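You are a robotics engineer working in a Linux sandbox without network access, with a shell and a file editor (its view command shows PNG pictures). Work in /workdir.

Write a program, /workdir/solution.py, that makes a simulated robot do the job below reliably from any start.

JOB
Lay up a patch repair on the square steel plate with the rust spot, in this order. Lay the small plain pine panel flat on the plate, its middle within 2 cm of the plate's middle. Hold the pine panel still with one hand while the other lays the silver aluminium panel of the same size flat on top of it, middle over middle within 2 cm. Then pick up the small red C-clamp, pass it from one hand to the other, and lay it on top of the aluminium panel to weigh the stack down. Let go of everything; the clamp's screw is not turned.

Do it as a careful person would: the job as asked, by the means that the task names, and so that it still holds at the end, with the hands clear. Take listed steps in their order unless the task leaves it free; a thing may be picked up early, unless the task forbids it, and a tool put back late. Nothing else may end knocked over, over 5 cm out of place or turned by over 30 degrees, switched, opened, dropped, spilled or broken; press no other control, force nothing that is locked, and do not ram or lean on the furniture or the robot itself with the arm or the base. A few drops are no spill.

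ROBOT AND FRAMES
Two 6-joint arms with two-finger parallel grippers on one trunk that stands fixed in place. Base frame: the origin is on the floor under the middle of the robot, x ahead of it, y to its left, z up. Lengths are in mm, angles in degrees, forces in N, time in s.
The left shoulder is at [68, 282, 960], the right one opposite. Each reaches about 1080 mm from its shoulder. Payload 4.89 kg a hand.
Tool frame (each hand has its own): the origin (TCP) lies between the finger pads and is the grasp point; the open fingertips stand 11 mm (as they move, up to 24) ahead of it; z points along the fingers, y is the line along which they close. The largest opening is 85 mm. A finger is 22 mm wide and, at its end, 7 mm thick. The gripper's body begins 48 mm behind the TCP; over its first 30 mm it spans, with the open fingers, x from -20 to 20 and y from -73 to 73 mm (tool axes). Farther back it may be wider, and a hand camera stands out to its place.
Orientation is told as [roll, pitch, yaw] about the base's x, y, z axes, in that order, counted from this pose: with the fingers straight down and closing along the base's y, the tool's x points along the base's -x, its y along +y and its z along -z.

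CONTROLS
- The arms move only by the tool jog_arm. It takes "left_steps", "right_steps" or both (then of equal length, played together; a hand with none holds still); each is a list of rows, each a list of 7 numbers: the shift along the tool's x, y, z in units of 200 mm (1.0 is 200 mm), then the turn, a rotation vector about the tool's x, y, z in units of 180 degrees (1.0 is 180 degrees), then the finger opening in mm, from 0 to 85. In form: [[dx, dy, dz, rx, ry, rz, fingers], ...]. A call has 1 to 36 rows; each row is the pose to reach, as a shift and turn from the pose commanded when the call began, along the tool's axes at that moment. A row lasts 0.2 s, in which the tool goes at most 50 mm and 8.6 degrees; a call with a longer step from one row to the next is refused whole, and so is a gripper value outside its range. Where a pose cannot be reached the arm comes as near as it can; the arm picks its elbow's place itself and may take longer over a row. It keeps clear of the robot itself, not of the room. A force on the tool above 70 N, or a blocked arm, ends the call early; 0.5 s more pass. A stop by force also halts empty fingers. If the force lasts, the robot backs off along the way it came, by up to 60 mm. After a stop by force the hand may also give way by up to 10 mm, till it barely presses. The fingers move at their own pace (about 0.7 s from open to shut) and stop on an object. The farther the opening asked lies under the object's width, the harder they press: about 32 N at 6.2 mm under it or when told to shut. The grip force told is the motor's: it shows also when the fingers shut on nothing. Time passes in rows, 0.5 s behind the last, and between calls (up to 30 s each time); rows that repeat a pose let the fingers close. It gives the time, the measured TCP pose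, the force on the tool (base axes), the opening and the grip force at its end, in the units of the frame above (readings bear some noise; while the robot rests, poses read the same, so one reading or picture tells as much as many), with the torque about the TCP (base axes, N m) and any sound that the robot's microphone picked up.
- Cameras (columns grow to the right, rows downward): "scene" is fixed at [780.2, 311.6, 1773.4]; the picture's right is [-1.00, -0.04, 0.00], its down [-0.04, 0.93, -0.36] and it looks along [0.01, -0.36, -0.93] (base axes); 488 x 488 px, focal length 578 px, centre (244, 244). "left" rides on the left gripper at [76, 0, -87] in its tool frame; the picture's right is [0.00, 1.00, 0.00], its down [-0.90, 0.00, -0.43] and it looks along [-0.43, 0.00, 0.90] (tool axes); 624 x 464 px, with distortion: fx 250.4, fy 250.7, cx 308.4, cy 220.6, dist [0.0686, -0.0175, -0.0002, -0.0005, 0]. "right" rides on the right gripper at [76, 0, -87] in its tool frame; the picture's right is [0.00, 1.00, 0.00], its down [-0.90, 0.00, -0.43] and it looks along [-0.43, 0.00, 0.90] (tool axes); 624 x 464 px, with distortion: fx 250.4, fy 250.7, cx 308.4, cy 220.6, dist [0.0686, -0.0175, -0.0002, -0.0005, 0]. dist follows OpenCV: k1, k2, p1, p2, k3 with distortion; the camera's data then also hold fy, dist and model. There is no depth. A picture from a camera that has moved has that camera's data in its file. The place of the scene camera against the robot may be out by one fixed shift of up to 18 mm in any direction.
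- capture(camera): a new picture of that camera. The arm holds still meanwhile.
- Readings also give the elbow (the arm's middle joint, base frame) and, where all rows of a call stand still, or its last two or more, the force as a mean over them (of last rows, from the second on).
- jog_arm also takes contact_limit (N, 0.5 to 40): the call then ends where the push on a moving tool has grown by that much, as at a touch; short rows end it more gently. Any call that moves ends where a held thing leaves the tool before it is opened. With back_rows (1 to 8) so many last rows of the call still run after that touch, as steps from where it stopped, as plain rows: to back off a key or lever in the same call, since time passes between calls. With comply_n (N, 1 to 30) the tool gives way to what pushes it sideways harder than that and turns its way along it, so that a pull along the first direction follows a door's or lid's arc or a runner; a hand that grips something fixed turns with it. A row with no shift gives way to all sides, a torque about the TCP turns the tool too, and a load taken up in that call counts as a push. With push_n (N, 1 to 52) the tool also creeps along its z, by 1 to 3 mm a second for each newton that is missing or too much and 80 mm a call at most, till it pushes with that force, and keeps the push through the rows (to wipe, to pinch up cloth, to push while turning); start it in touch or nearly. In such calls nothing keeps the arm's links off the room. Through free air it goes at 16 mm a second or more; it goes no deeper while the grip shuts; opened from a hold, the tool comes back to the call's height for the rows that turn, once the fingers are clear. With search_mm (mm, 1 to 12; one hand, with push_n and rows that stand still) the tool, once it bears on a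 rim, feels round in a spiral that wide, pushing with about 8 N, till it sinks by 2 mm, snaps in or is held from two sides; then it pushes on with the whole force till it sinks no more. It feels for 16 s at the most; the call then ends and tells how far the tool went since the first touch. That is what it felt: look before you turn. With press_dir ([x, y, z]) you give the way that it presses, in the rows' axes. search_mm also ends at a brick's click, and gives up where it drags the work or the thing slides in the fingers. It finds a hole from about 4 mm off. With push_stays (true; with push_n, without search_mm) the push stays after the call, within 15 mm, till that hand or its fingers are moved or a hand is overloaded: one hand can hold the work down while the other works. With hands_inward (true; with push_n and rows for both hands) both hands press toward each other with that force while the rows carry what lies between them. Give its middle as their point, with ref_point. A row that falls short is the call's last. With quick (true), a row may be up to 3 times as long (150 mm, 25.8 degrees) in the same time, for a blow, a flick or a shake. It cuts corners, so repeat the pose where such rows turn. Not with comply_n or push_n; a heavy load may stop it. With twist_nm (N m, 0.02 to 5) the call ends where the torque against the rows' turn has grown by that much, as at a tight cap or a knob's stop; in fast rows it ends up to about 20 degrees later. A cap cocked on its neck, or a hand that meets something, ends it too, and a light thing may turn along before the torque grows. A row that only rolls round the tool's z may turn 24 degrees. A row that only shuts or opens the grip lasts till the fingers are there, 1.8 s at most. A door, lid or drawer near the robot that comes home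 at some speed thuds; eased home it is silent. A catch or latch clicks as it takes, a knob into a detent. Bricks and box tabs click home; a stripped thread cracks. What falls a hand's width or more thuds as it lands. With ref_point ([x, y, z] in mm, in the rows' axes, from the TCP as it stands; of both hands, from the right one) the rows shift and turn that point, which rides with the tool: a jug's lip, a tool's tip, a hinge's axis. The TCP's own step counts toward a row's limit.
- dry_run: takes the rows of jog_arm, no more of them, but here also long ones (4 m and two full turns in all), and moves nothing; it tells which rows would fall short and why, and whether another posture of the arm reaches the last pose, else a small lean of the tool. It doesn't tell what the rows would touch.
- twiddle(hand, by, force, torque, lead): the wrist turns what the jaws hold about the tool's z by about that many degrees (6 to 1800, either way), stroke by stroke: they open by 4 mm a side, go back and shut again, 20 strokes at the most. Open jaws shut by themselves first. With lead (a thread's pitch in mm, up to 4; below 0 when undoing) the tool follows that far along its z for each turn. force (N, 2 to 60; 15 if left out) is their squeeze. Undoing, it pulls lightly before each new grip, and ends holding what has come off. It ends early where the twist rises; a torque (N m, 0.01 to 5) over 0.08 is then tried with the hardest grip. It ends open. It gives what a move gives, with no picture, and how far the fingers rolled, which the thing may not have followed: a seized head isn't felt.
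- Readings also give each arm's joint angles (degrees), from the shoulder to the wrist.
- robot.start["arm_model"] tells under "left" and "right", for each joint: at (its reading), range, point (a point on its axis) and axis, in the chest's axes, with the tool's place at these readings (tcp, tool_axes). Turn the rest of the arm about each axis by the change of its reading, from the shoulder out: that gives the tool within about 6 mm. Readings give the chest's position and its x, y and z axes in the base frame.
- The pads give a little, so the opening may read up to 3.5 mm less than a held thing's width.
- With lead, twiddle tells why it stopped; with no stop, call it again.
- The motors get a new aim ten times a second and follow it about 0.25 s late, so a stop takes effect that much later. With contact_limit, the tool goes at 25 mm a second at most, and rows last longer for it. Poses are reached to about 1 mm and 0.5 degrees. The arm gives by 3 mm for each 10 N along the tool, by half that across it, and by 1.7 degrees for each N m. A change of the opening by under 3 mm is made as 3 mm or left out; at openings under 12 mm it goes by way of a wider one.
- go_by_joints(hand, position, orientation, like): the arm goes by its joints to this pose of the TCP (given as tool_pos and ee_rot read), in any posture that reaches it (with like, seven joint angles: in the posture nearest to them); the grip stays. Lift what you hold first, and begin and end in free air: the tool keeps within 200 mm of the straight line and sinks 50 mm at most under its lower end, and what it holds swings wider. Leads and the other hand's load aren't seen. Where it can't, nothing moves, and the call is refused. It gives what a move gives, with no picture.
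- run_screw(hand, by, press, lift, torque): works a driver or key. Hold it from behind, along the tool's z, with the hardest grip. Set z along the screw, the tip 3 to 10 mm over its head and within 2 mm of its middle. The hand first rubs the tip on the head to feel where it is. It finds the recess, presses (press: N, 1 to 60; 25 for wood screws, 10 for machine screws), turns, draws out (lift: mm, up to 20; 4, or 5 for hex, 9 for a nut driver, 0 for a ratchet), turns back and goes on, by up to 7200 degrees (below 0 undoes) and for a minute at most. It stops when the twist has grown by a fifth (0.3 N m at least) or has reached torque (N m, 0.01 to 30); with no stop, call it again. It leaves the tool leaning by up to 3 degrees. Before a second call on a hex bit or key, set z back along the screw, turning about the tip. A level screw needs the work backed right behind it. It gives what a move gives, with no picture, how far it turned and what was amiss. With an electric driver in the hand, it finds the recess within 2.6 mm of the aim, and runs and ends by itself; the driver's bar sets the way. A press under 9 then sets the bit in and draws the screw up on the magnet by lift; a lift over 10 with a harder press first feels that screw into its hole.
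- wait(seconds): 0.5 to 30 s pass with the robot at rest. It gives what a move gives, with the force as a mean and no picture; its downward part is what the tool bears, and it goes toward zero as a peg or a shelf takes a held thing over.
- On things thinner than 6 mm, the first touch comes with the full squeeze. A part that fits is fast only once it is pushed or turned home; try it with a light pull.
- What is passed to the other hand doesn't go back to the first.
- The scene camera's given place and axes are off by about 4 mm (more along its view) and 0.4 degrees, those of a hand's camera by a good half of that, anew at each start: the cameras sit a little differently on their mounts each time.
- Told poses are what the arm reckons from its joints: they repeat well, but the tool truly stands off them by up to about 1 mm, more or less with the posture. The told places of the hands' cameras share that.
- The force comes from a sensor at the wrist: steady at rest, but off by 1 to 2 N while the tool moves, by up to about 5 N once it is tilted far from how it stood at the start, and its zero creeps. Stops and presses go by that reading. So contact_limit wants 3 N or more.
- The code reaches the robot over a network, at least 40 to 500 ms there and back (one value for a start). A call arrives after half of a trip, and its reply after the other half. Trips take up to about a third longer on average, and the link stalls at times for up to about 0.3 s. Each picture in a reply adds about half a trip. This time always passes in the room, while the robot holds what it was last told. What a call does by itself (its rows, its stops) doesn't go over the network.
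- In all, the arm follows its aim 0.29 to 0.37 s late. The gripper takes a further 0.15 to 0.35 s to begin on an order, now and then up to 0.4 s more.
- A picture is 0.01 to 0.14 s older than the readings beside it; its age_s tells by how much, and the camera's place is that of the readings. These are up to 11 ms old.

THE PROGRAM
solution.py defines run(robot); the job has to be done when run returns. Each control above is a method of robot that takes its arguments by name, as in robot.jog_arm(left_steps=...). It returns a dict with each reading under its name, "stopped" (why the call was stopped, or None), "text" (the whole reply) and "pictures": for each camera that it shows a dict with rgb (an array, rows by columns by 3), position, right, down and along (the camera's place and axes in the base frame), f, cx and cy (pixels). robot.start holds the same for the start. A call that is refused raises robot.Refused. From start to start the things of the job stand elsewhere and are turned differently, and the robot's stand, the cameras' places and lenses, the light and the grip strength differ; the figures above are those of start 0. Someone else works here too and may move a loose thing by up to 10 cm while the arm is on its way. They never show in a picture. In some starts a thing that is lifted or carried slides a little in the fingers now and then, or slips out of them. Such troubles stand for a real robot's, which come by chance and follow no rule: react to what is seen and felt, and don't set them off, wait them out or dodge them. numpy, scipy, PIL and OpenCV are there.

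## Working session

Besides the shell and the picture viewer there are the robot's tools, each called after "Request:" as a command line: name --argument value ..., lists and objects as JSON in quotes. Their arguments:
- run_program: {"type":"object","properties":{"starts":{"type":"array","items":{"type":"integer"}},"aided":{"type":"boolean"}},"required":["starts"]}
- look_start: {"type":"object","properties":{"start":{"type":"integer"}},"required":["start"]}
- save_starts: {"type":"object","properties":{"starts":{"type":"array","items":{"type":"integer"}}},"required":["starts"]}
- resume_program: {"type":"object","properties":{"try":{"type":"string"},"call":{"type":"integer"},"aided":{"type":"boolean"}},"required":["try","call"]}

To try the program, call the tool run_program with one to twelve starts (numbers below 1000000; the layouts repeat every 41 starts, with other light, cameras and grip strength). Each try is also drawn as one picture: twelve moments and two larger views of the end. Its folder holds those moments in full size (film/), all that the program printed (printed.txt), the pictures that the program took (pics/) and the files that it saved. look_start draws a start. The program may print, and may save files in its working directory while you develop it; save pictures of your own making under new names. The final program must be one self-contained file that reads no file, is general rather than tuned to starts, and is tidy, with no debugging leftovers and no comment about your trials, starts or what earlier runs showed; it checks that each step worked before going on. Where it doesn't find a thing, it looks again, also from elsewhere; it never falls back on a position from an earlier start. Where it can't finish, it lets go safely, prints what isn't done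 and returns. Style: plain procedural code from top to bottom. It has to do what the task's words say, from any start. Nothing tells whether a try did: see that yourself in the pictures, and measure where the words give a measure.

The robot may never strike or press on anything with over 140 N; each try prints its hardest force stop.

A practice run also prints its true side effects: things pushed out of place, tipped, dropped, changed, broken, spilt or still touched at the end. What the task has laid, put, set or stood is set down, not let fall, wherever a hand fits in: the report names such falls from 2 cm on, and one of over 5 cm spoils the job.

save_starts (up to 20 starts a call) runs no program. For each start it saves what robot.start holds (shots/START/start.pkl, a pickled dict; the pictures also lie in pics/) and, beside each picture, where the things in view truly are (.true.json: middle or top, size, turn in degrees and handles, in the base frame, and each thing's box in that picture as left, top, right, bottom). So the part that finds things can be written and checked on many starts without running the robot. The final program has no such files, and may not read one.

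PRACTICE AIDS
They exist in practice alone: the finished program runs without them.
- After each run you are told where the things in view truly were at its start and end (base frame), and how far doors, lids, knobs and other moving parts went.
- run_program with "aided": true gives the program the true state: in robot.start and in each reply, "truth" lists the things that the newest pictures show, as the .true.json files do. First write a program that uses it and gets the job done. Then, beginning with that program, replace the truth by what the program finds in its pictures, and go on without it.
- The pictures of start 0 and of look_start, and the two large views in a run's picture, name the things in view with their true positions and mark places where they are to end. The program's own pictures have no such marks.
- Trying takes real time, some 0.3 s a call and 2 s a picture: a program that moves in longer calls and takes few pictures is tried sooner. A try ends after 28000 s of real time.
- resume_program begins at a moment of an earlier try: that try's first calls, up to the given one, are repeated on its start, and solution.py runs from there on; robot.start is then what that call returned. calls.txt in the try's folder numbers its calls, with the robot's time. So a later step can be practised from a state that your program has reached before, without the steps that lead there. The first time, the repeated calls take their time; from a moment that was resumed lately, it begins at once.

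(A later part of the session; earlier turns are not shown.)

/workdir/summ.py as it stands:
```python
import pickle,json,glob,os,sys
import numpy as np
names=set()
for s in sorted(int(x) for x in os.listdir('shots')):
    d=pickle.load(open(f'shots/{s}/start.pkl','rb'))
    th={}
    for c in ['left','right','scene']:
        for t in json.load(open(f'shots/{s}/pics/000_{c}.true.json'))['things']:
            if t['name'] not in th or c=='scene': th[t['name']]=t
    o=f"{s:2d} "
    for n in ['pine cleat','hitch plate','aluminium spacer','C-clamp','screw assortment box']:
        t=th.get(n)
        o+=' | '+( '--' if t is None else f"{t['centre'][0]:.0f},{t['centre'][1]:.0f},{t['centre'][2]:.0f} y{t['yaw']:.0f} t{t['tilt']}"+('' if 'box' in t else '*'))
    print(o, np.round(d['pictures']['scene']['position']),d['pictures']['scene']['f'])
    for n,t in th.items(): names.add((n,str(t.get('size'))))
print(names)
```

```bash
cd /workdir && cat geo.py && cat study.py && cat study4.py && python3 summ.py
```

```text
import numpy as np,cv2,pickle
from lib0 import *
def project(pic,P):
    P=np.asarray(P,float); d=P-pic['position']
    z=d@pic['along']; x=d@pic['right']/z; y=d@pic['down']/z
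    if 'dist' in pic:
        k1,k2,p1,p2,k3=pic['dist']; r2=x*x+y*y; g=1+r2*(k1+r2*(k2+r2*k3))
        x,y=x*g+2*p1*x*y+p2*(r2+2*x*x),y*g+p1*(r2+2*y*y)+2*p2*x*y
    return np.stack([pic['cx']+pic['f']*x,pic['cy']+pic.get('fy',pic['f'])*y],-1)
def rect(pic,o,ex,ey,hx,hy,s,grid=10,gamma=1):
    u=np.arange(-hx*s,hx*s)/s; v=np.arange(-hy*s,hy*s)/s
    P=np.array(o)+u[None,:,None]*np.array(ex)-v[:,None,None]*np.array(ey)
    uv=project(pic,P).astype(np.float32)-0.5
    im=cv2.remap(pic['rgb'][:,:,::-1],uv[...,0],uv[...,1],cv2.INTER_CUBIC)
    im=(255*(im/255.)**gamma).astype(np.uint8)
    if grid:
        g=im.copy()
        for a in range(-(hx//grid)*grid,hx,grid): cv2.line(g,(int((a+hx)*s),0),(int((a+hx)*s),9999),(0,255,0) if a else (255,0,0),1)
        for a in range(-(hy//grid)*grid,hy,grid): cv2.line(g,(0,int((a+hy)*s)),(9999,int((a+hy)*s)),(0,255,0) if a else (255,0,0),1)
        im=cv2.addWeighted(im,0.7,g,0.3,0)
    return im
def load(run,n):
    d=pickle.load(open(f'{run}/cap{n:02d}.pkl','rb')); return d['cap']['pictures'][d['cam']],d['last'],d
import numpy as np, json, pickle, time, sys
from scipy.spatial import cKDTree
from scipy.spatial.distance import cdist
from functools import lru_cache
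from lib0 import *
TABLE=810
def tip(w): return np.sqrt(57.5**2-(w/2-5.5)**2)-33
@lru_cache(None)
def hand_balls(w):
    t=tip(w); B=[]
    for s in (-1,1):
        for x in (-7,7):
            B+=[(x,s*(w/2+3.5),t-4,4.5),(x,s*(w/2+5.5),t-13,5.5),(x,s*(w/2+7),t-24,6.5)]
    for s in (-1,1):
        for x in (-1,1):
            B+=[(7*x,s*(w/2+7),t-35,7),(7*x,s*(w/2+18),t-45,7)]
            B+=[(8*x,s*y,z,7.5) for y,z in np.linspace((w/2+26,t-50),(57+w/9,-67-.28*w),5)]
            B+=[(13*x,s*y,z,7.5) for y,z in np.linspace((w/2+7,t-45),(w/4+12,-50),2)]
        B+=[(0,s*12,-70,22),(0,s*17,-86,27)]
        B+=[(-48,s*6,z,12) for z in (-93,-107,-121)]
    B+=[(0,0,z,39) for z in (-98,-120,-145,-170,-195,-220,-242,-262)]
    B+=[(83,0,-101,23),(52,0,-116,12)]
    return np.array(B,float)
def balls(h,p,R,w):
    q,D=ik(h,p,R); W,psi,e,n,d=wrist(h,p,R[:,2]); s=SIDE[h]; base=np.array([60,-420*s,960.])
    W=W+base; k=W-100*d; f=k-127*s*n; el=base+7*s*n+425*(e*np.sin(np.radians(q[1]))+UP*np.cos(np.radians(q[1])))
    H=hand_balls(w); A=np.vstack([np.linspace(W+10*d,k-10*d,5),np.linspace(k+20*s*n,f-15*s*n,6),np.linspace(f,el,11)])
    return np.vstack([H[:,:3]@R.T+p,A]),np.r_[H[:,3],np.full(len(A),42.)],q,D
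def box_points(c,yaw,size,step=6):
    g=[np.linspace(-s/2,s/2,int(s/step)+2) for s in size]
    P=np.stack(np.meshgrid(*g),-1).reshape(-1,3); P=P[(np.abs(P)>=np.array(size)/2-1e-6).any(1)]
    return P@Rot.from_euler('z',yaw,degrees=True).as_matrix().T+c
def layout(s):
    th={}
    for ss in (s,s+41):
      for c in ['left','right','scene']:
        try: 
            for t in json.load(open(f'shots/{ss}/pics/000_{c}.true.json'))['things']: th[t['name']]=t
        except FileNotFoundError: pass
    ref={'screw assortment box':(955,174),'pipe coupling':(825,380),'terminal board':(1030,-170),'shade cloth roll':(935,630),'box':(1140,370),'soldering iron':(1145,-316)}
    off=[np.array(th[n]['centre'][:2])-ref[n] for n in ref if n in th]
    off=np.r_[off[0],0] if off else np.zeros(3)
    C=[box_points(np.array(c)+off,y,sz) for c,y,sz in [((955,174,855),8,(130,103,90)),((825,380,832),0,(30,30,44)),((1030,-170,824),90,(80,56,28)),((1140,370,905),90,(170,380,190)),((935,630,1023),5,(46,740,46)),((1050,660,1040),0,(81,840,81)),((1200,-220,860),0,(150,110,100)),((1145,-316,842),0,(205,60,64))]]
    return th,np.vstack(C)
def grasp(c,zb,az,tilt,at,w,clear=2.):
    R=frame(az,tilt); F=np.array([c[0],c[1],zb+clear+11*abs(np.sin(np.radians(tilt)))])+at*heading(az)
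    return F-tip(w)*R[:,2],R
def strain(h,p,R,w,tree):
    C,r,q,D=balls(h,p,R,w)
    D=max(D,ik(h,p+60*UP,R)[1])
    if D>813 or abs(q[6])>170 or not 12<q[5]<168: return np.inf,None
    cl=min((tree.query(C,distance_upper_bound=70)[0]-r).min(),(C[12:,2]-r[12:]).min()-TABLE+8)
    if cl<4: return np.inf,None
    return (max(0,D-790)/8)**2+(max(0,20-cl)/4)**2,(C,r,cl,D)
def apart(a,b): return (cdist(a[0],b[0])-a[1][:,None]-b[1]).min()
if __name__=='__main__':
  for s in range(41):
    th,cl=layout(s); t0=time.time()
    pl=np.array(th['hitch plate']['centre']); clamp=th['C-clamp']
    tree=cKDTree(np.vstack([cl,box_points(clamp['centre'],clamp['yaw'],clamp['size'])]))
    out=f"{s:2d} {pl[:2]}"
    for mode in ('aligned','cross'):
        best=(np.inf,)
        for ah in range(-140,61,10):
            hs=[]
            for tilt in (25,35,45,-35,-45,-55,-65):
                f=np.radians(abs(tilt)); ov=10 if mode=='aligned' else 15
                at=-45+ov-11*np.cos(f)+max(0,18-22*np.sin(f))*np.tan(f)
                p,R=grasp(pl,822,ah+180*(tilt<0),tilt,at*np.sign(tilt),56)
                c,b=strain('left',p,R,56,tree)
                if b: hs.append((c,tilt,b))
            if not hs: continue
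            ps=[]
            for az in ([ah,ah+180] if mode=='aligned' else [ah+90,ah-90]):
                for tilt in (-50,-40,-30,-20,-10,0,10,20,30,40,48):
                    for sh in (0,-15*np.sign(tilt+.1)):
                        p,R=grasp(pl+heading(ah)*(13 if mode=='aligned' else 3),842,az,tilt,5*np.tan(np.radians(tilt))+sh,56)
                        c,b=strain('right',p,R,66,tree)
                        if b: ps.append((c+abs(sh)/10+abs(tilt)/30,az,tilt,sh,b))
            for c1,t1,b1 in hs:
                for c2,az,t2,sh,b2 in ps:
                    if c1+c2<best[0]:
                        g=apart(b1,b2)
                        if g>4:
                            c=c1+c2+(max(0,15-g)/4)**2
                            if c<best[0]: best=(c,ah,t1,az,t2,sh,g,b1[2],b2[2],b1[3],b2[3])
        out+=f' | {mode} '+' '.join(f'{x:.0f}' for x in best)
    print(out,f'{time.time()-t0:.1f}s',flush=True)
from study import *
import sys
for s in map(int,sys.argv[2:]):
    th,cl=layout(s); t0=time.time()
    pl=np.array(th['hitch plate']['centre'])+eval(sys.argv[1]); clamp=th['C-clamp']
    tree=cKDTree(np.vstack([cl,box_points(clamp['centre'],clamp['yaw'],clamp['size'])]))
    res=[]
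    top=np.array([pl[0],pl[1],842.])
    for a in range(0,91,5):
        u,m=heading(a),heading(a+90); ps=[]
        for tilt in (20,30,40,50):
            for sh in (0,-12,-24):
                p,R=grasp(pl-12*m,842,a+180*(tilt<0),tilt,np.sign(tilt)*(5*np.tan(np.radians(abs(tilt)))+sh),56)
                c,b=strain('right',p,R,64,tree)
                if b: ps.append((c+(sh/15)**2+abs(tilt)/30,tilt,sh,b))
        if not ps: continue
        for ah in range(-50,21,5):
            if not 20<=a-ah<=140: continue
            for tilt in (30,35,40,45,50,55,60,65):
                for roll in (0,90,180,270):
                    R=frame(ah,tilt)@Rot.from_euler('z',roll,degrees=True).as_matrix()
                    K=np.array([(x,y,24.2) for x in(-11,11) for y in (-7,7)])@R.T
                    low=K[K[:,2]<K[:,2].min()+.5]; lead=low[np.argmin(low@m)]
                    off=3.5+lead@m-(K@m).min()+2.5
                    if off>14.5: continue
                    for spot in (0,13,26,39):
                        p=top+24.5*m+spot*u-lead
                        c1,b1=strain('left',p,R,0,tree)
                        if not b1: continue
                        for c2,t2,sh,b2 in ps:
                            if c1+c2>12: continue
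                            g=apart(b1,(b2[0]-(off-12)*m,b2[1]))
                            if g>4: res.append((c1+c2+(max(0,15-g)/4)**2+(off-10)/2,a,t2,sh,ah,tilt,roll,spot,off,g,b1[2],b2[2],b1[3],b2[3]))
    res.sort(); print(s,pl[:2],len(res),f'{time.time()-t0:.1f}s')
    seen=set()
    for r in res:
        if r[6] not in seen and len(seen)<2: seen.add(r[6]); print('   cost %.1f a %d tilt %d sh %d | ah %d tilt %d roll %d spot %d off %.1f | gap %.0f cl %.0f %.0f D %.0f %.0f'%r)
 0  | 790,-144,820 y0 t0 | 833,-11,816 y166 t0 | 1055,-77,820 y0 t0 | 802,182,818 y62 t0 | 1005,174,855 y8 t0 [ 780.  312. 1773.] 577.9
 1  | 826,-146,820 y0 t0 | 831,3,816 y58 t0 | 929,-263,820 y0 t0 | 798,263,818 y-161 t0 | 955,174,855 y8 t0 [ 932.  -59. 1737.] 508.0
 2  | 808,-355,820 y0 t0 | 847,-11,816 y-147 t0 | 861,-153,820 y0 t0 | 744,254,818 y4 t0 | 955,174,855 y8 t0 [ 953.   48. 1767.] 408.6
 3  | 780,-230,820 y0 t0 | 882,-80,816 y-167 t0 | 745,-339,820 y0 t0 | 734,43,818 y-16 t0 | 955,174,855 y8 t0 [ 880. -270. 1758.] 500.5
 4  | 799,-295,820 y0 t0 | 795,-57,816 y-82 t0 | 913,-272,820 y0 t0 | 772,257,818 y104 t0 | -- [ 915.  -38. 1771.] 475.1
 5  | 873,-198,820 y0 t0 | 1029,-84,816 y94 t0 | 743,-411,820 y0 t0 | 801,202,818 y0 t0 | 955,124,855 y8 t0 [1097.  -18. 1780.] 494.4
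 6  | 848,-391,820 y0 t0 | 731,0,816 y-92 t0 | 684,-142,820 y0 t0 | 674,316,818 y29 t0 | 905,124,855 y8 t0 [ 887. -108. 1811.] 458.9
 7  | 766,-169,820 y0 t0 | 787,29,816 y110 t0 | 826,-387,820 y0 t0 | 806,264,818 y0 t0 | 955,224,855 y8 t0 [ 830.  -42. 1806.] 427.9
 8  | 954,-336,820 y0 t0 | 829,-10,816 y-37 t0 | 787,-293,820 y0 t0 | 792,293,818 y3 t0 | -- [ 899.  -85. 1808.] 412.5
 9  | 819,-231,820 y0 t0 | 753,10,816 y-102 t0 | 716,-341,820 y0 t0 | 668,321,818 y19 t0 | 905,224,855 y8 t0 [ 891. -186. 1763.] 424.0
10  | 944,-402,820 y0 t0 | 870,-87,816 y-178 t0 | 919,-202,820 y0 t0 | 804,157,818 y62 t0 | -- [ 808. -144. 1799.] 487.8
11  | 690,71,820 y0 t0 | 1024,33,816 y-30 t0 | 731,-255,820 y0 t0 | 701,249,818 y-151 t0 | 905,224,855 y8 t0 [ 972. -247. 1757.] 465.2
12  | 848,-470,820 y0 t0 | 789,-255,816 y26 t0 | 768,-393,820 y0 t0 | 728,88,818 y-56 t0 | 955,124,855 y8 t0 [ 727.  -34. 1809.] 468.9
13  | 861,-192,820 y0 t0 | 832,-52,816 y108 t0 | 894,-304,820 y0 t0 | 771,290,818 y38 t0 | 955,224,855 y8 t0 [ 929.  229. 1731.] 460.0
14  | 694,-203,820 y0 t0 | 934,-6,816 y-66 t0 | 725,-363,820 y0 t0 | 744,267,818 y-16 t0 | 905,174,855 y8 t0 [ 816.  -45. 1826.] 444.5
15  | 674,-36,820 y0 t0 | 1014,-71,816 y115 t0 | 714,-317,820 y0 t0 | 849,-20,818 y-156 t0 | 905,124,855 y8 t0 [ 955. -127. 1780.] 470.9
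16  | 812,-283,820 y0 t0 | 878,-58,816 y122 t0 | 823,-425,820 y0 t0 | 810,154,818 y32 t0 | -- [ 783.  -77. 1783.] 427.4
17  | 736,-150,820 y0 t0 | 1013,-2,816 y-64 t0 | 712,-261,820 y0 t0 | 741,-45,818 y-73 t0 | 905,174,855 y8 t0 [ 992.  -97. 1781.] 504.7
18  | 790,-263,820 y0 t0 | 912,-12,816 y-131 t0 | 873,-170,820 y0 t0 | 729,45,818 y-1 t0 | 955,174,855 y8 t0 [ 439. -169. 1698.] 558.4
19  | 798,-182,820 y0 t0 | 981,-76,816 y112 t0 | 771,-390,820 y0 t0 | 792,167,818 y-64 t0 | -- [ 997.   55. 1779.] 446.4
20  | 787,-411,820 y0 t0 | 853,-47,816 y-103 t0 | 875,-259,820 y0 t0 | 748,317,818 y-4 t0 | -- [ 680.   32. 1858.] 403.5
21  | 697,-247,820 y0 t0 | 1004,11,816 y110 t0 | 772,-419,820 y0 t0 | 804,3,818 y-71 t0 | 905,174,855 y8 t0 [ 855. -335. 1830.] 497.4
22  | 928,-247,820 y0 t0 | 769,0,816 y171 t0 | 812,-276,820 y0 t0 | 962,49,818 y51 t0 | -- [ 918.   28. 1749.] 489.3
23  | 930,-329,820 y0 t0 | 868,-2,816 y44 t0 | 741,-271,820 y0 t0 | 792,237,818 y-102 t0 | 955,174,855 y8 t0 [ 796.  -64. 1804.] 391.1
24  | 943,-288,820 y0 t0 | 912,-100,816 y-178 t0 | 936,-442,820 y0 t0 | 734,-37,818 y-5 t0 | -- [ 800.  -78. 1771.] 405.0
25  | 786,-319,820 y0 t0 | 1005,8,816 y-172 t0 | 826,-170,820 y0 t0 | 746,259,818 y158 t0 | -- [ 573.   90. 1785.] 438.6
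26  | 777,-447,820 y0 t0 | 973,-76,816 y-86 t0 | 831,-223,820 y0 t0 | 822,86,818 y-167 t0 | 955,124,855 y8 t0 [1094. -127. 1717.] 481.5
27  | 905,-371,820 y0 t0 | 879,-194,816 y54 t0 | 760,-28,820 y0 t0 | 755,148,818 y-113 t0 | -- [ 815.   78. 1762.] 552.0
28  | 854,-153,820 y0 t0 | 700,-21,816 y-10 t0 | 832,-276,820 y0 t0 | 779,299,818 y-92 t0 | 905,174,855 y8 t0 [ 958.    5. 1733.] 431.3
29  | 690,-119,820 y0 t0 | 783,27,816 y-159 t0 | 806,-176,820 y0 t0 | 686,339,818 y-142 t0 | 905,224,855 y8 t0 [ 721.   44. 1751.] 435.8
30  | 756,-251,820 y0 t0 | 765,-76,816 y-163 t0 | 926,-134,820 y0 t0 | 764,111,818 y-130 t0 | -- [ 838. -131. 1723.] 541.6
31  | 916,-189,820 y0 t0 | 834,-10,816 y87 t0 | 809,-280,820 y0 t0 | 858,288,818 y-86 t0 | 955,174,855 y8 t0 [ 825.  288. 1723.] 471.6
32  | 733,-236,820 y0 t0 | 1007,-47,816 y-164 t0 | 769,-95,820 y0 t0 | 820,116,818 y153 t0 | -- [ 973.  -73. 1736.] 477.0
33  | 747,-192,820 y0 t0 | 916,-16,816 y-124 t0 | 814,-317,820 y0 t0 | 740,37,818 y-119 t0 | 955,174,855 y8 t0 [ 824. -192. 1718.] 539.2
34  | 766,-324,820 y0 t0 | 988,-13,816 y12 t0 | 721,-255,820 y0 t0 | 761,71,818 y-41 t0 | 905,174,855 y8 t0 [1023. -306. 1738.] 490.8
35  | 829,-341,820 y0 t0 | 868,-34,816 y5 t0 | 775,-154,820 y0 t0 | 760,300,818 y157 t0 | -- [ 850. -297. 1737.] 441.9
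36  | 676,-308,820 y0 t0 | 966,-14,816 y146 t0 | 814,-175,820 y0 t0 | 701,6,818 y162 t0 | 905,174,855 y8 t0 [ 886. -231. 1786.] 515.7
37  | 802,-256,820 y0 t0 | 1013,-81,816 y79 t0 | 806,-129,820 y0 t0 | 798,100,818 y-14 t0 | 1005,124,855 y8 t0 [1053. -169. 1754.] 450.9
38  | 814,-338,820 y0 t0 | 848,20,816 y-48 t0 | 871,-409,820 y0 t0 | 785,363,818 y81 t0 | -- [ 840. -135. 1852.] 417.0
39  | 760,-398,820 y0 t0 | 739,-189,816 y-38 t0 | 877,-379,820 y0 t0 | 689,95,818 y-128 t0 | 905,124,855 y8 t0 [ 669. -234. 1807.] 456.3
40  | 790,-67,820 y0 t0 | 1029,-44,816 y-179 t0 | 856,-361,820 y0 t0 | 703,25,818 y-70 t0 | 905,124,855 y8 t0 [ 848. -157. 1786.] 513.8
41  | 790,-144,820 y0 t0 | 833,-11,816 y166 t0 | 1055,-77,820 y0 t0 | 802,182,818 y62 t0 | -- [ 931.  -40. 1765.] 443.8
42  | 826,-146,820 y0 t0 | 831,3,816 y58 t0 | 929,-263,820 y0 t0 | 798,263,818 y-161 t0 | -- [ 981.  204. 1740.] 441.0
43  | 808,-355,820 y0 t0 | 847,-11,816 y-147 t0 | 861,-153,820 y0 t0 | 744,254,818 y4 t0 | -- [ 754.   26. 1803.] 471.0
44  | 780,-230,820 y0 t0 | 882,-80,816 y-167 t0 | 745,-339,820 y0 t0 | 734,43,818 y-16 t0 | -- [ 940. -254. 1712.] 611.3
45  | 799,-295,820 y0 t0 | 795,-57,816 y-82 t0 | 913,-272,820 y0 t0 | 772,257,818 y104 t0 | 955,174,855 y8 t0 [1002.  -49. 1734.] 483.9
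46  | 873,-198,820 y0 t0 | 1029,-84,816 y94 t0 | 743,-411,820 y0 t0 | 801,202,818 y0 t0 | 955,124,855 y8 t0 [ 914. -202. 1822.] 440.9
47  | 848,-391,820 y0 t0 | 731,0,816 y-92 t0 | 684,-142,820 y0 t0 | 674,316,818 y29 t0 | 905,124,855 y8 t0 [ 728.  215. 1811.] 422.7
48  | 766,-169,820 y0 t0 | 787,29,816 y110 t0 | 826,-387,820 y0 t0 | 806,264,818 y0 t0 | -- [ 870.  -84. 1798.] 427.8
49  | 954,-336,820 y0 t0 | 829,-10,816 y-37 t0 | 787,-293,820 y0 t0 | 792,293,818 y3 t0 | -- [1012. -232. 1743.] 420.5
50  | 819,-231,820 y0 t0 | 753,10,816 y-102 t0 | 716,-341,820 y0 t0 | 668,321,818 y19 t0 | 905,224,855 y8 t0 [ 324. -120. 1760.] 376.2
51  | 944,-402,820 y0 t0 | 870,-87,816 y-178 t0 | 919,-202,820 y0 t0 | 804,157,818 y62 t0 | -- [ 742. -202. 1944.] 476.0
52  | 690,71,820 y0 t0 | 1024,33,816 y-30 t0 | 731,-255,820 y0 t0 | 701,249,818 y-151 t0 | 905,224,855 y8 t0 [ 790.  -26. 1848.] 507.6
53  | 848,-470,820 y0 t0 | 789,-255,816 y26 t0 | 768,-393,820 y0 t0 | 728,88,818 y-56 t0 | -- [ 905. -158. 1793.] 435.5
54  | 861,-192,820 y0 t0 | 832,-52,816 y108 t0 | 894,-304,820 y0 t0 | 771,290,818 y38 t0 | -- [ 706.   94. 1784.] 448.5
55  | 694,-203,820 y0 t0 | 934,-6,816 y-66 t0 | 725,-363,820 y0 t0 | 744,267,818 y-16 t0 | 905,174,855 y8 t0 [ 972.   32. 1794.] 467.9
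56  | 674,-36,820 y0 t0 | 1014,-71,816 y115 t0 | 714,-317,820 y0 t0 | 849,-20,818 y-156 t0 | 905,124,855 y8 t0 [ 964.   20. 1776.] 451.6
57  | 812,-283,820 y0 t0 | 878,-58,816 y122 t0 | 823,-425,820 y0 t0 | 810,154,818 y32 t0 | -- [ 882.  -79. 1777.] 415.6
58  | 736,-150,820 y0 t0 | 1013,-2,816 y-64 t0 | 712,-261,820 y0 t0 | 741,-45,818 y-73 t0 | 905,174,855 y8 t0 [1030.   22. 1744.] 452.8
59  | 790,-263,820 y0 t0 | 912,-12,816 y-131 t0 | 873,-170,820 y0 t0 | 729,45,818 y-1 t0 | 955,174,855 y8 t0 [ 886.  -78. 1730.] 442.7
{('drill battery B', '[68.0, 100.0, 56.0]'), ('screw assortment box', '[130.0, 103.0, 90.0]'), ('aluminium spacer', '[90.0, 56.0, 20.0]'), ('terminal board', '[80.0, 56.0, 28.0]'), ('quench tray', '[100.0, 180.0, 45.0]'), ('hitch plate', '[140.0, 140.0, 12.0]'), ('battery cell', '[32.0, 32.0, 60.0]'), ('pipe coupling', '[44.0, 26.0, 30.0]'), ('C-clamp', '[56.0, 95.0, 16.0]'), ('grey stone grinder switch', 'None'), ('box', '[170.0, 380.0, 190.0]'), ('drill battery A', '[68.0, 100.0, 56.0]'), ('soldering station switch', 'None'), ('shade cloth roll', '[46.0, 740.0, 46.0]'), ('soldering iron', '[27.0, 205.0, 27.0]'), ('pine cleat', '[90.0, 56.0, 20.0]'), ('grinding wheel', 'None'), ('soldering iron lead', 'None'), ('window film roll', '[81.0, 840.0, 81.0]')}
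```

Request:
run_program --starts '[0,3,5,11,12,15,22,26,34,38,40,50]' --aided true

```text
start 0: the program ran to its end; ended at 35 s after 28 calls; force stops 0; side effects: none; picture: runs/007_start0/film.png
truly, at the start (base frame, mm): pine cleat middle [790.0, -144.0, 820.0], turned 0.0 degrees; hitch plate middle [833.0, -11.0, 816.0], turned 166.0 degrees; aluminium spacer middle [1055.0, -77.0, 820.0], turned 0.0 degrees; C-clamp middle [802.0, 182.0, 818.0], turned 62.0 degrees; pipe coupling middle [875.0, 380.0, 832.0], turned -107.0 degrees; screw assortment box middle [1005.0, 174.0, 855.0], turned 8.0 degrees; shade cloth roll middle [985.0, 630.0, 1023.0], turned 5.0 degrees
truly, at the end (base frame, mm): pine cleat middle [790.0, -144.0, 820.0], turned 0.0 degrees; hitch plate middle [833.0, -11.0, 816.0], turned 166.0 degrees; aluminium spacer middle [1055.0, -77.0, 820.0], turned 0.0 degrees; C-clamp middle [802.0, 182.0, 818.0], turned 62.0 degrees; screw assortment box middle [1005.0, 174.0, 855.0], turned 8.0 degrees; pipe coupling middle [875.0, 380.0, 832.0], turned -107.0 degrees; box middle [1190.0, 370.0, 905.0], turned -90.0 degrees; terminal board middle [1080.0, -170.0, 824.0], turned -90.0 degrees
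truly, parts that move: soldering station switch turns from 0 (shut) to 50 (open) degrees: -0 at the start, -0 to -0 on the way, -0 at the end; grinding wheel turns from 0 (shut) to 360 (open) degrees: 0 at the start, 0 to 0 on the way, 0 at the end
stereo [0.1 1.  0.2] 0.28
stereo [0.  0.4 0.1] 0.36
stereo [-0.1 -0.5  0.7] 0.37
stereo [-0.3 -0.4  0.1] 0.3
look hitch plate [ 0.6 -1.   1.1] 0.42
look pine cleat [ 0.2 -0.5 -0.1] 0.22
look aluminium spacer [ 0.2 -0.8  0.6] 0.41
hover aluminium spacer [ 0.5 -0.4  0.5] 0.17
hover pine cleat [ 0.4 -0.3 -0.5] 0.2
look C-clamp [-0.3 -0.1 -0.4] 0.41

start 3: the program ran to its end; ended at 37 s after 28 calls; force stops 0; side effects: none; picture: runs/007_start3/film.png
truly, at the start (base frame, mm): pine cleat middle [780.0, -230.0, 820.0], turned 0.0 degrees; hitch plate middle [882.0, -80.0, 816.0], turned -167.0 degrees; aluminium spacer middle [745.0, -339.0, 820.0], turned 0.0 degrees; C-clamp middle [734.0, 43.0, 818.0], turned -16.0 degrees; screw assortment box middle [955.0, 174.0, 855.0], turned 8.0 degrees; pipe coupling middle [825.0, 380.0, 832.0], turned -107.0 degrees
truly, at the end (base frame, mm): pine cleat middle [780.0, -230.0, 820.0], turned 0.0 degrees; hitch plate middle [882.0, -80.0, 816.0], turned -167.0 degrees; aluminium spacer middle [745.0, -339.0, 820.0], turned 0.0 degrees; C-clamp middle [734.0, 43.0, 818.0], turned -16.0 degrees; screw assortment box middle [955.0, 174.0, 855.0], turned 8.0 degrees; terminal board middle [1030.0, -170.0, 824.0], turned -90.0 degrees; soldering station switch middle [1110.0, -184.0, 853.0], turned to -0.0 degrees (shut 0.0, open 50.0)
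truly, parts that move: soldering station switch turns from 0 (shut) to 50 (open) degrees: -0 at the start, -0 to -0 on the way, -0 at the end
stereo [-0.3  0.4  0.1] 0.28
stereo [ 0.  -0.2  0.3] 0.32
stereo [0.2 0.7 0.2] 0.21
stereo [0.1 0.4 0.1] 0.37
look hitch plate [ 0.6 -0.1  1. ] 0.22
look pine cleat [-0.3 -0.3 -0.3] 0.22
look aluminium spacer [-0.1  0.7  0.1] 0.36
hover aluminium spacer [-0.4  0.1  0.5] 0.23
hover pine cleat [-0.2  0.3  0.6] 0.22
look C-clamp [0.  0.8 0.2] 0.14

start 5: the program ran to its end; ended at 36 s after 28 calls; force stops 0; side effects: none; picture: runs/007_start5/film.png
truly, at the start (base frame, mm): pine cleat middle [873.0, -198.0, 820.0], turned 0.0 degrees; hitch plate middle [1029.0, -84.0, 816.0], turned 94.0 degrees; aluminium spacer middle [743.0, -411.0, 820.0], turned 0.0 degrees; C-clamp middle [801.0, 202.0, 818.0], turned 0.0 degrees; pipe coupling middle [825.0, 330.0, 832.0], turned -107.0 degrees; screw assortment box middle [955.0, 124.0, 855.0], turned 8.0 degrees
truly, at the end (base frame, mm): pine cleat middle [873.0, -198.0, 820.0], turned 0.0 degrees; hitch plate middle [1029.0, -84.0, 816.0], turned 94.0 degrees; aluminium spacer middle [743.0, -411.0, 820.0], turned 0.0 degrees; C-clamp middle [801.0, 202.0, 818.0], turned 0.0 degrees; screw assortment box middle [955.0, 124.0, 855.0], turned 8.0 degrees; pipe coupling middle [825.0, 330.0, 832.0], turned -107.0 degrees; box middle [1140.0, 320.0, 905.0], turned -90.0 degrees; shade cloth roll middle [935.0, 580.0, 1023.0], turned 5.0 degrees; window film roll middle [1060.0, 580.0, 1041.0], turned 7.0 degrees
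truly, parts that move: soldering station switch turns from 0 (shut) to 50 (open) degrees: -0 at the start, -0 to -0 on the way, -0 at the end; grinding wheel turns from 0 (shut) to 360 (open) degrees: 0 at the start, 0 to 0 on the way, 0 at the end
stereo [ 0.1 -0.3 -0.2] 0.5
stereo [0. 0. 0.] 0.27
stereo [ 0.3  0.1 -0.2] 0.28
stereo [ 0.  -0.2 -0.2] 0.25
look hitch plate [-0.2 -0.1 -0.5] 0.32
look pine cleat [-0.4 -0.2  0.5] 0.22
look aluminium spacer [-0.5 -0.4  0.4] 0.25
hover aluminium spacer [-0.2  0.3  0. ] 0.23
hover pine cleat [-0.1  0.3  0.3] 0.33
look C-clamp [ 0.  -0.8 -0.2] 0.32

start 11: the program ran to its end; ended at 37 s after 28 calls; force stops 0; side effects: none; picture: runs/007_start11/film.png
truly, at the start (base frame, mm): pine cleat middle [690.0, 71.0, 820.0], turned 0.0 degrees; hitch plate middle [1024.0, 33.0, 816.0], turned -30.0 degrees; aluminium spacer middle [731.0, -255.0, 820.0], turned 0.0 degrees; C-clamp middle [701.0, 249.0, 818.0], turned -151.0 degrees; pipe coupling middle [775.0, 430.0, 832.0], turned -107.0 degrees; screw assortment box middle [905.0, 224.0, 855.0], turned 8.0 degrees
truly, at the end (base frame, mm): pine cleat middle [690.0, 71.0, 820.0], turned 0.0 degrees; hitch plate middle [1024.0, 33.0, 816.0], turned -30.0 degrees; aluminium spacer middle [731.0, -255.0, 820.0], turned 0.0 degrees; C-clamp middle [701.0, 249.0, 818.0], turned -151.0 degrees; screw assortment box middle [905.0, 224.0, 855.0], turned 8.0 degrees; pipe coupling middle [775.0, 430.0, 832.0], turned -107.0 degrees; box middle [1090.0, 420.0, 905.0], turned -90.0 degrees; terminal board middle [980.0, -120.0, 824.0], turned -90.0 degrees
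truly, parts that move: soldering station switch turns from 0 (shut) to 50 (open) degrees: -0 at the start, -0 to -0 on the way, -0 at the end; grinding wheel turns from 0 (shut) to 360 (open) degrees: 0 at the start, 0 to 0 on the way, 0 at the end
stereo [ 0.1  0.1 -0.1] 0.19
stereo [-0.3  0.1  0.2] 0.19
stereo [-0.1 -0.1 -0.4] 0.28
stereo [-0.1  0.3  0.1] 0.35
look hitch plate [-1.   0.4 -0.5] 0.13
look pine cleat [ 0.  -0.5 -0.2] 0.28
look aluminium spacer [ 0.1 -0.4 -0.3] 0.42
hover aluminium spacer [ 0.3  0.1 -0.2] 0.14
hover pine cleat [-0.6  0.  -0.3] 0.1
look C-clamp [0.3 0.6 0.5] 0.14

start 12: the program ran to its end; ended at 30 s after 28 calls; force stops 0; side effects: none; picture: runs/007_start12/film.png
truly, at the start (base frame, mm): pine cleat middle [848.0, -470.0, 820.0], turned 0.0 degrees; hitch plate middle [789.0, -255.0, 816.0], turned 26.0 degrees; aluminium spacer middle [768.0, -393.0, 820.0], turned 0.0 degrees; C-clamp middle [728.0, 88.0, 818.0], turned -56.0 degrees; screw assortment box middle [955.0, 124.0, 855.0], turned 8.0 degrees; pipe coupling middle [825.0, 330.0, 832.0], turned -107.0 degrees
truly, at the end (base frame, mm): pine cleat middle [848.0, -470.0, 820.0], turned 0.0 degrees; hitch plate middle [789.0, -255.0, 816.0], turned 26.0 degrees; aluminium spacer middle [768.0, -393.0, 820.0], turned 0.0 degrees; C-clamp middle [728.0, 88.0, 818.0], turned -56.0 degrees; screw assortment box middle [955.0, 124.0, 855.0], turned 8.0 degrees; pipe coupling middle [825.0, 330.0, 832.0], turned -107.0 degrees; terminal board middle [1030.0, -220.0, 824.0], turned -90.0 degrees; box middle [1140.0, 320.0, 905.0], turned -90.0 degrees
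truly, parts that move: soldering station switch turns from 0 (shut) to 50 (open) degrees: -0 at the start, -0 to -0 on the way, -0 at the end
stereo [0.2 0.  0.5] 0.17
stereo [-0.1  0.1  0.4] 0.19
stereo [-0.2  0.   0.3] 0.0
stereo [-0.2  0.5  0.4] 0.32
look hitch plate [-0.5  0.1  0.3] 0.22
look pine cleat [ 0.  -0.3  0.1] 0.28
look aluminium spacer [ 0.  -0.1 -0.2] 0.22
hover aluminium spacer [-0.1  0.1  0.1] 0.22
hover pine cleat [0.3 0.1 0.5] 0.1
look C-clamp [0.2 0.1 0.1] 0.2

start 15: the program ran to its end; ended at 41 s after 28 calls; force stops 0; side effects: none; picture: runs/007_start15/film.png
truly, at the start (base frame, mm): pine cleat middle [674.0, -36.0, 820.0], turned 0.0 degrees; hitch plate middle [1014.0, -71.0, 816.0], turned 115.0 degrees; aluminium spacer middle [714.0, -317.0, 820.0], turned 0.0 degrees; C-clamp middle [849.0, -20.0, 818.0], turned -156.0 degrees; drill battery A middle [975.0, -520.0, 838.0], turned -90.0 degrees; pipe coupling middle [775.0, 330.0, 832.0], turned -107.0 degrees; drill battery B middle [975.0, -615.0, 838.0], turned -90.0 degrees; terminal board middle [980.0, -220.0, 824.0], turned -90.0 degrees; soldering iron middle [1095.0, -366.0, 860.0], turned -90.0 degrees; screw assortment box middle [905.0, 124.0, 855.0], turned 8.0 degrees; soldering iron lead middle [1084.0, -406.0, 818.0]; soldering station switch middle [1060.0, -234.0, 853.0], turned to -0.0 degrees (shut 0.0, open 50.0); battery cell middle [950.0, -735.0, 840.0], turned -90.0 degrees
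truly, at the end (base frame, mm): pine cleat middle [674.0, -36.0, 820.0], turned 0.0 degrees; hitch plate middle [1014.0, -71.0, 816.0], turned 115.0 degrees; aluminium spacer middle [714.0, -317.0, 820.0], turned 0.0 degrees; C-clamp middle [849.0, -20.0, 818.0], turned -156.0 degrees; screw assortment box middle [905.0, 124.0, 855.0], turned 8.0 degrees; terminal board middle [980.0, -220.0, 824.0], turned -90.0 degrees; soldering station switch middle [1060.0, -234.0, 853.0], turned to -0.0 degrees (shut 0.0, open 50.0); pipe coupling middle [775.0, 330.0, 832.0], turned -107.0 degrees; soldering station middle [1110.0, -305.0, 860.0], turned 0.0 degrees; soldering iron middle [1095.0, -366.0, 860.0], turned -90.0 degrees; box middle [1090.0, 320.0, 905.0], turned -90.0 degrees
truly, parts that move: soldering station switch turns from 0 (shut) to 50 (open) degrees: -0 at the start, -0 to -0 on the way, -0 at the end; grinding wheel turns from 0 (shut) to 360 (open) degrees: 0 at the start, 0 to 0 on the way, 0 at the end
stereo [-0.2  0.4 -0.1] 0.22
stereo [-0.2  0.3 -0.1] 0.32
stereo [-0.2  0.6  0. ] 0.19
stereo [0.3 0.3 0. ] 0.22
look hitch plate [ 0.2 -1.   0.6] 0.2
look pine cleat [ 0.4 -0.1 -0.4] 0.22
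look aluminium spacer [ 0.2 -0.2 -0.3] 0.37
hover aluminium spacer [ 0.2  0.1 -0.2] 0.1
hover pine cleat [ 0.   0.3 -0.2] 0.28
look C-clamp [-0.5  0.1 -0.5] 0.39

start 22: the program ran to its end; ended at 32 s after 28 calls; force stops 0; side effects: none; picture: runs/007_start22/film.png
truly, at the start (base frame, mm): pine cleat middle [928.0, -247.0, 820.0], turned 0.0 degrees; hitch plate middle [769.0, 0.0, 816.0], turned 171.0 degrees; aluminium spacer middle [812.0, -276.0, 820.0], turned 0.0 degrees; C-clamp middle [962.0, 49.0, 818.0], turned 51.0 degrees
truly, at the end (base frame, mm): pine cleat middle [928.0, -247.0, 820.0], turned 0.0 degrees; hitch plate middle [769.0, 0.0, 816.0], turned 171.0 degrees; aluminium spacer middle [812.0, -276.0, 820.0], turned 0.0 degrees; C-clamp middle [962.0, 49.0, 818.0], turned 51.0 degrees; screw assortment box middle [955.0, 174.0, 855.0], turned 8.0 degrees; terminal board middle [1030.0, -170.0, 824.0], turned -90.0 degrees; soldering station switch middle [1110.0, -184.0, 853.0], turned to -0.0 degrees (shut 0.0, open 50.0); pipe coupling middle [825.0, 380.0, 832.0], turned -107.0 degrees; box middle [1140.0, 370.0, 905.0], turned -90.0 degrees; soldering station middle [1160.0, -255.0, 860.0], turned 0.0 degrees; soldering iron middle [1145.0, -316.0, 860.0], turned -90.0 degrees
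truly, parts that move: soldering station switch turns from 0 (shut) to 50 (open) degrees: -0 at the start, -0 to -0 on the way, -0 at the end
stereo [-0.1 -0.1  0.1] 0.26
stereo [-0.6  0.2  0.5] 0.2
stereo [-0.2 -0.1 -0.3] 0.26
stereo [-0.1  0.   0.2] 0.11
look hitch plate [0.  0.8 0.7] 0.22
look pine cleat [ 0.1 -0.1  0.5] 0.23
look aluminium spacer [ 0.  -0.5  0.1] 0.25
hover aluminium spacer [-0.1  0.4 -0.2] 0.17
hover pine cleat [-0.1  0.  -0.4] 0.22
look C-clamp [-0.1 -0.3 -0.4] 0.14

start 26: the program ran to its end; ended at 39 s after 28 calls; force stops 0; side effects: none; picture: runs/007_start26/film.png
truly, at the start (base frame, mm): pine cleat middle [777.0, -447.0, 820.0], turned 0.0 degrees; hitch plate middle [973.0, -76.0, 816.0], turned -86.0 degrees; aluminium spacer middle [831.0, -223.0, 820.0], turned 0.0 degrees; C-clamp middle [822.0, 86.0, 818.0], turned -167.0 degrees; drill battery A middle [1025.0, -520.0, 838.0], turned -90.0 degrees; screw assortment box middle [955.0, 124.0, 855.0], turned 8.0 degrees
truly, at the end (base frame, mm): pine cleat middle [777.0, -447.0, 820.0], turned 0.0 degrees; hitch plate middle [973.0, -76.0, 816.0], turned -86.0 degrees; aluminium spacer middle [831.0, -223.0, 820.0], turned 0.0 degrees; C-clamp middle [822.0, 86.0, 818.0], turned -167.0 degrees; screw assortment box middle [955.0, 124.0, 855.0], turned 8.0 degrees; pipe coupling middle [825.0, 330.0, 832.0], turned -107.0 degrees; terminal board middle [1030.0, -220.0, 824.0], turned -90.0 degrees; box middle [1140.0, 320.0, 905.0], turned -90.0 degrees; soldering station switch middle [1110.0, -234.0, 853.0], turned to -0.0 degrees (shut 0.0, open 50.0)
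truly, parts that move: soldering station switch turns from 0 (shut) to 50 (open) degrees: -0 at the start, -0 to -0 on the way, -0 at the end; grinding wheel turns from 0 (shut) to 360 (open) degrees: 0 at the start, 0 to 0 on the way, 0 at the end
stereo [0.2 0.3 0.1] 0.22
stereo [-0.5  0.3  0.2] 0.11
stereo [0.2 0.3 0.6] 0.27
stereo [-0.3 -0.2  0.1] 0.36
look hitch plate [-0.2 -0.8  0.5] 0.22
look pine cleat [0.7 1.4 0.2] 0.14
look aluminium spacer [ 0.5 -1.2  0. ] 0.14
hover aluminium spacer [-0.1  0.   0.2] 0.12
hover pine cleat [ 0.1  0.3 -0.1] 0.14
look C-clamp [0.3 0.3 0. ] 0.35

start 34: the program ran to its end; ended at 38 s after 28 calls; force stops 0; side effects: none; picture: runs/007_start34/film.png
truly, at the start (base frame, mm): pine cleat middle [766.0, -324.0, 820.0], turned 0.0 degrees; hitch plate middle [988.0, -13.0, 816.0], turned 12.0 degrees; aluminium spacer middle [721.0, -255.0, 820.0], turned 0.0 degrees; C-clamp middle [761.0, 71.0, 818.0], turned -41.0 degrees; screw assortment box middle [905.0, 174.0, 855.0], turned 8.0 degrees; pipe coupling middle [775.0, 380.0, 832.0], turned -107.0 degrees
truly, at the end (base frame, mm): pine cleat middle [766.0, -324.0, 820.0], turned 0.0 degrees; hitch plate middle [988.0, -13.0, 816.0], turned 12.0 degrees; aluminium spacer middle [721.0, -255.0, 820.0], turned 0.0 degrees; C-clamp middle [761.0, 71.0, 818.0], turned -41.0 degrees; screw assortment box middle [905.0, 174.0, 855.0], turned 8.0 degrees; terminal board middle [980.0, -170.0, 824.0], turned -90.0 degrees; pipe coupling middle [775.0, 380.0, 832.0], turned -107.0 degrees; soldering station switch middle [1060.0, -184.0, 853.0], turned to -0.0 degrees (shut 0.0, open 50.0); box middle [1090.0, 370.0, 905.0], turned -90.0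 degrees; soldering station middle [1110.0, -255.0, 860.0], turned 0.0 degrees
truly, parts that move: soldering station switch turns from 0 (shut) to 50 (open) degrees: -0 at the start, -0 to -0 on the way, -0 at the end
stereo [0.  0.2 0.3] 0.14
stereo [0.1 0.4 0.3] 0.17
stereo [-0.2 -0.6 -1. ] 0.2
stereo [ 0.1 -0.5 -0.3] 0.22
look hitch plate [-0.4 -0.3  0.4] 0.42
look pine cleat [-0.3 -0.6  0.4] 0.3
look aluminium spacer [ 0.1 -1.1 -0.3] 0.28
hover aluminium spacer [-0.1 -0.5 -0.4] 0.17
hover pine cleat [ 0.1 -0.2  0.1] 0.36
look C-clamp [0.1 1.4 1. ] 0.17

start 38: the program ran to its end; ended at 32 s after 28 calls; force stops 0; side effects: none; picture: runs/007_start38/film.png
truly, at the start (base frame, mm): pine cleat middle [814.0, -338.0, 820.0], turned 0.0 degrees; hitch plate middle [848.0, 20.0, 816.0], turned -48.0 degrees; aluminium spacer middle [871.0, -409.0, 820.0], turned 0.0 degrees; C-clamp middle [785.0, 363.0, 818.0], turned 81.0 degrees; pipe coupling middle [825.0, 430.0, 832.0], turned -107.0 degrees
truly, at the end (base frame, mm): pine cleat middle [814.0, -338.0, 820.0], turned 0.0 degrees; hitch plate middle [848.0, 20.0, 816.0], turned -48.0 degrees; aluminium spacer middle [871.0, -409.0, 820.0], turned 0.0 degrees; C-clamp middle [785.0, 363.0, 818.0], turned 81.0 degrees; pipe coupling middle [825.0, 430.0, 832.0], turned -107.0 degrees; screw assortment box middle [955.0, 224.0, 855.0], turned 8.0 degrees; grinding wheel middle [1040.0, 581.0, 917.0], turned to 0.0 degrees (shut 0.0, open 360.0); box middle [1140.0, 420.0, 905.0], turned -90.0 degrees; shade cloth roll middle [935.0, 680.0, 1023.0], turned 5.0 degrees; window film roll middle [1060.0, 680.0, 1041.0], turned 7.0 degrees
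truly, parts that move: soldering station switch turns from 0 (shut) to 50 (open) degrees: -0 at the start, -0 to -0 on the way, -0 at the end; cell tester probe turns from 0 (shut) to 90 (open) degrees: 0.1 at the start, 0.1 to 0.1 on the way, 0.1 at the end; grinding wheel turns from 0 (shut) to 360 (open) degrees: 0 at the start, 0 to 0 on the way, 0 at the end; grey stone grinder switch turns from 0 (shut) to 50 (open) degrees: -0 at the start, -0 to -0 on the way, -0 at the end
stereo [ 0.  -0.2  0.4] 0.22
stereo [0.  0.2 0.3] 0.1
stereo [-0.6  0.3  0.7] 0.4
stereo [ 0.1 -0.6  0.6] 0.32
look hitch plate [0.  0.4 0.2] 0.44
look pine cleat [-0.3  0.7  0.3] 0.24
look aluminium spacer [0.  0.8 0. ] 0.1
hover aluminium spacer [ 0.3 -0.4  0.4] 0.17
hover pine cleat [-0.2 -0.2 -0. ] 0.2
look C-clamp [-0.9  0.4  0.9] 0.22

start 40: the program ran to its end; ended at 35 s after 28 calls; force stops 0; side effects: none; picture: runs/007_start40/film.png
truly, at the start (base frame, mm): pine cleat middle [790.0, -67.0, 820.0], turned 0.0 degrees; hitch plate middle [1029.0, -44.0, 816.0], turned -179.0 degrees; aluminium spacer middle [856.0, -361.0, 820.0], turned 0.0 degrees; C-clamp middle [703.0, 25.0, 818.0], turned -70.0 degrees; pipe coupling middle [775.0, 330.0, 832.0], turned -107.0 degrees; screw assortment box middle [905.0, 124.0, 855.0], turned 8.0 degrees; terminal board middle [980.0, -220.0, 824.0], turned -90.0 degrees
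truly, at the end (base frame, mm): pine cleat middle [790.0, -67.0, 820.0], turned 0.0 degrees; hitch plate middle [1029.0, -44.0, 816.0], turned -179.0 degrees; aluminium spacer middle [856.0, -361.0, 820.0], turned 0.0 degrees; C-clamp middle [703.0, 25.0, 818.0], turned -70.0 degrees; screw assortment box middle [905.0, 124.0, 855.0], turned 8.0 degrees; pipe coupling middle [775.0, 330.0, 832.0], turned -107.0 degrees; terminal board middle [980.0, -220.0, 824.0], turned -90.0 degrees; soldering station switch middle [1060.0, -234.0, 853.0], turned to -0.0 degrees (shut 0.0, open 50.0)
truly, parts that move: grinding wheel turns from 0 (shut) to 360 (open) degrees: 0 at the start, 0 to 0 on the way, 0 at the end; soldering station switch turns from 0 (shut) to 50 (open) degrees: -0 at the start, -0 to -0 on the way, -0 at the end
stereo [0.1 0.  0.8] 0.28
stereo [0.2 0.2 0.7] 0.41
stereo [0.  0.1 0.2] 0.31
stereo [ 0.2  0.1 -0.1] 0.28
look hitch plate [ 0.2 -0.5  0.7] 0.1
look pine cleat [ 0.1  0.  -0.1] 0.22
look aluminium spacer [ 0.  -0.7 -0.5] 0.24
hover aluminium spacer [-0.2 -0.2 -0.4] 0.14
hover pine cleat [ 0.  -0.1 -0.5] 0.2
look C-clamp [ 0.3 -0.3  0.1] 0.1

start 50: the program ran to its end; ended at 35 s after 28 calls; force stops 0; side effects: none; picture: runs/007_start50/film.png
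truly, at the start (base frame, mm): pine cleat middle [819.0, -231.0, 820.0], turned 0.0 degrees; hitch plate middle [753.0, 10.0, 816.0], turned -102.0 degrees; aluminium spacer middle [716.0, -341.0, 820.0], turned 0.0 degrees; C-clamp middle [668.0, 321.0, 818.0], turned 19.0 degrees; screw assortment box middle [905.0, 224.0, 855.0], turned 8.0 degrees; pipe coupling middle [775.0, 430.0, 832.0], turned -107.0 degrees; drill battery A middle [975.0, -420.0, 838.0], turned -90.0 degrees
truly, at the end (base frame, mm): pine cleat middle [819.0, -231.0, 820.0], turned 0.0 degrees; hitch plate middle [753.0, 10.0, 816.0], turned -102.0 degrees; aluminium spacer middle [716.0, -341.0, 820.0], turned 0.0 degrees; C-clamp middle [668.0, 321.0, 818.0], turned 19.0 degrees; pipe coupling middle [775.0, 430.0, 832.0], turned -107.0 degrees; screw assortment box middle [905.0, 224.0, 855.0], turned 8.0 degrees; grinding wheel middle [990.0, 581.0, 917.0], turned to 0.0 degrees (shut 0.0, open 360.0); box middle [1090.0, 420.0, 905.0], turned -90.0 degrees; shade cloth roll middle [885.0, 680.0, 1023.0], turned 5.0 degrees; quench tray middle [775.0, 735.0, 832.0], turned 8.0 degrees
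truly, parts that move: soldering station switch turns from 0 (shut) to 50 (open) degrees: -0 at the start, -0 to -0 on the way, -0 at the end; grinding wheel turns from 0 (shut) to 360 (open) degrees: 0 at the start, 0 to 0 on the way, 0 at the end
stereo [ 0.1 -0.4 -0.2] 0.1
stereo [-0.4 -0.2  0.2] 0.19
stereo [-0.1  0.3 -0.5] 0.1
stereo [-0.4 -0.2 -0.2] 0.19
look hitch plate [-0.9  0.8 -0.3] 0.3
look pine cleat [-0.3 -0.3 -0.2] 0.14
look aluminium spacer [-0.6 -0.2 -0.8] 0.14
hover aluminium spacer [-0.4  0.6 -0.7] 0.1
hover pine cleat [ 0.2 -0.1  0.3] 0.22
look C-clamp [-0.5 -0.2 -0.6] 0.24
```

```bash
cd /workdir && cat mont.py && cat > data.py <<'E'
import pickle,glob,numpy as np,cv2
def load():
    return {int(f.split('start')[1].split('/')[0]):pickle.load(open(f,'rb')) for f in sorted(glob.glob('runs/007_start*/data.pkl'))}
def mont(ims,cols):
    h=max(i.shape[0] for i in ims); w=max(i.shape[1] for i in ims)
    out=np.zeros((h*((len(ims)+cols-1)//cols),w*cols,3),np.uint8)
    for k,i in enumerate(ims):
        if i.ndim==2: i=np.dstack([i]*3)
        out[k//cols*h:k//cols*h+i.shape[0],k%cols*w:k%cols*w+i.shape[1]]=i
    return out
def save(name,ims,cols): cv2.imwrite('view/'+name,mont(ims,cols)[:,:,::-1])
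E
python3 -c "
from data import *
D=load()
save('a.png',[c['pic']['rgb'] for c in D[40]['caps']]+[D[40]['start']['pictures']['scene']['rgb']],3)
print({k:(v if k!='rgb' else 0) for k,v in D[40]['caps'][0]['pic'].items()}); print(D[40]['caps'][0]['truth'][0])
"
```

```text
import pickle,sys,cv2,numpy as np
def mont(ims,cols):
    h=max(i.shape[0] for i in ims);w=max(i.shape[1] for i in ims)
    rows=(len(ims)+cols-1)//cols
    M=np.zeros((rows*h,cols*w,3),np.uint8)
    for k,i in enumerate(ims): M[k//cols*h:k//cols*h+i.shape[0],k%cols*w:k%cols*w+i.shape[1]]=i
    return M
if __name__=='__main__':
    cam=sys.argv[1]; ims=[]
    for s in sys.argv[3:]:
        d=pickle.load(open(f'shots/{s}/start.pkl','rb'))
        im=d['pictures'][cam]['rgb'][:,:,::-1].copy()
        cv2.putText(im,s,(5,20),0,0.7,(0,255,255),2)
        ims.append(im)
    cv2.imwrite(sys.argv[2],mont(ims,4 if cam=='scene' else 3))
{'position': array([ 626.9,  130.3, 1122.8]), 'right': array([ 0.0011,  1.    , -0.0048]), 'down': array([0.6765, 0.0029, 0.7364]), 'along': array([ 0.7364, -0.004 , -0.6765]), 'f': 250.4, 'cx': 308.4, 'cy': 220.6, 'fy': 250.7, 'dist': array([ 0.0686, -0.0175, -0.0002, -0.0005,  0.    ]), 'model': 'radial', 'age_s': 0.124, 'rgb': 0}
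{'name': 'pine cleat', 'centre': [790.0, -67.0, 820.0], 'size': [90.0, 56.0, 20.0], 'yaw': 0.0, 'tilt': 0, 'foot_top_z': [810.0, 830.0]}
```

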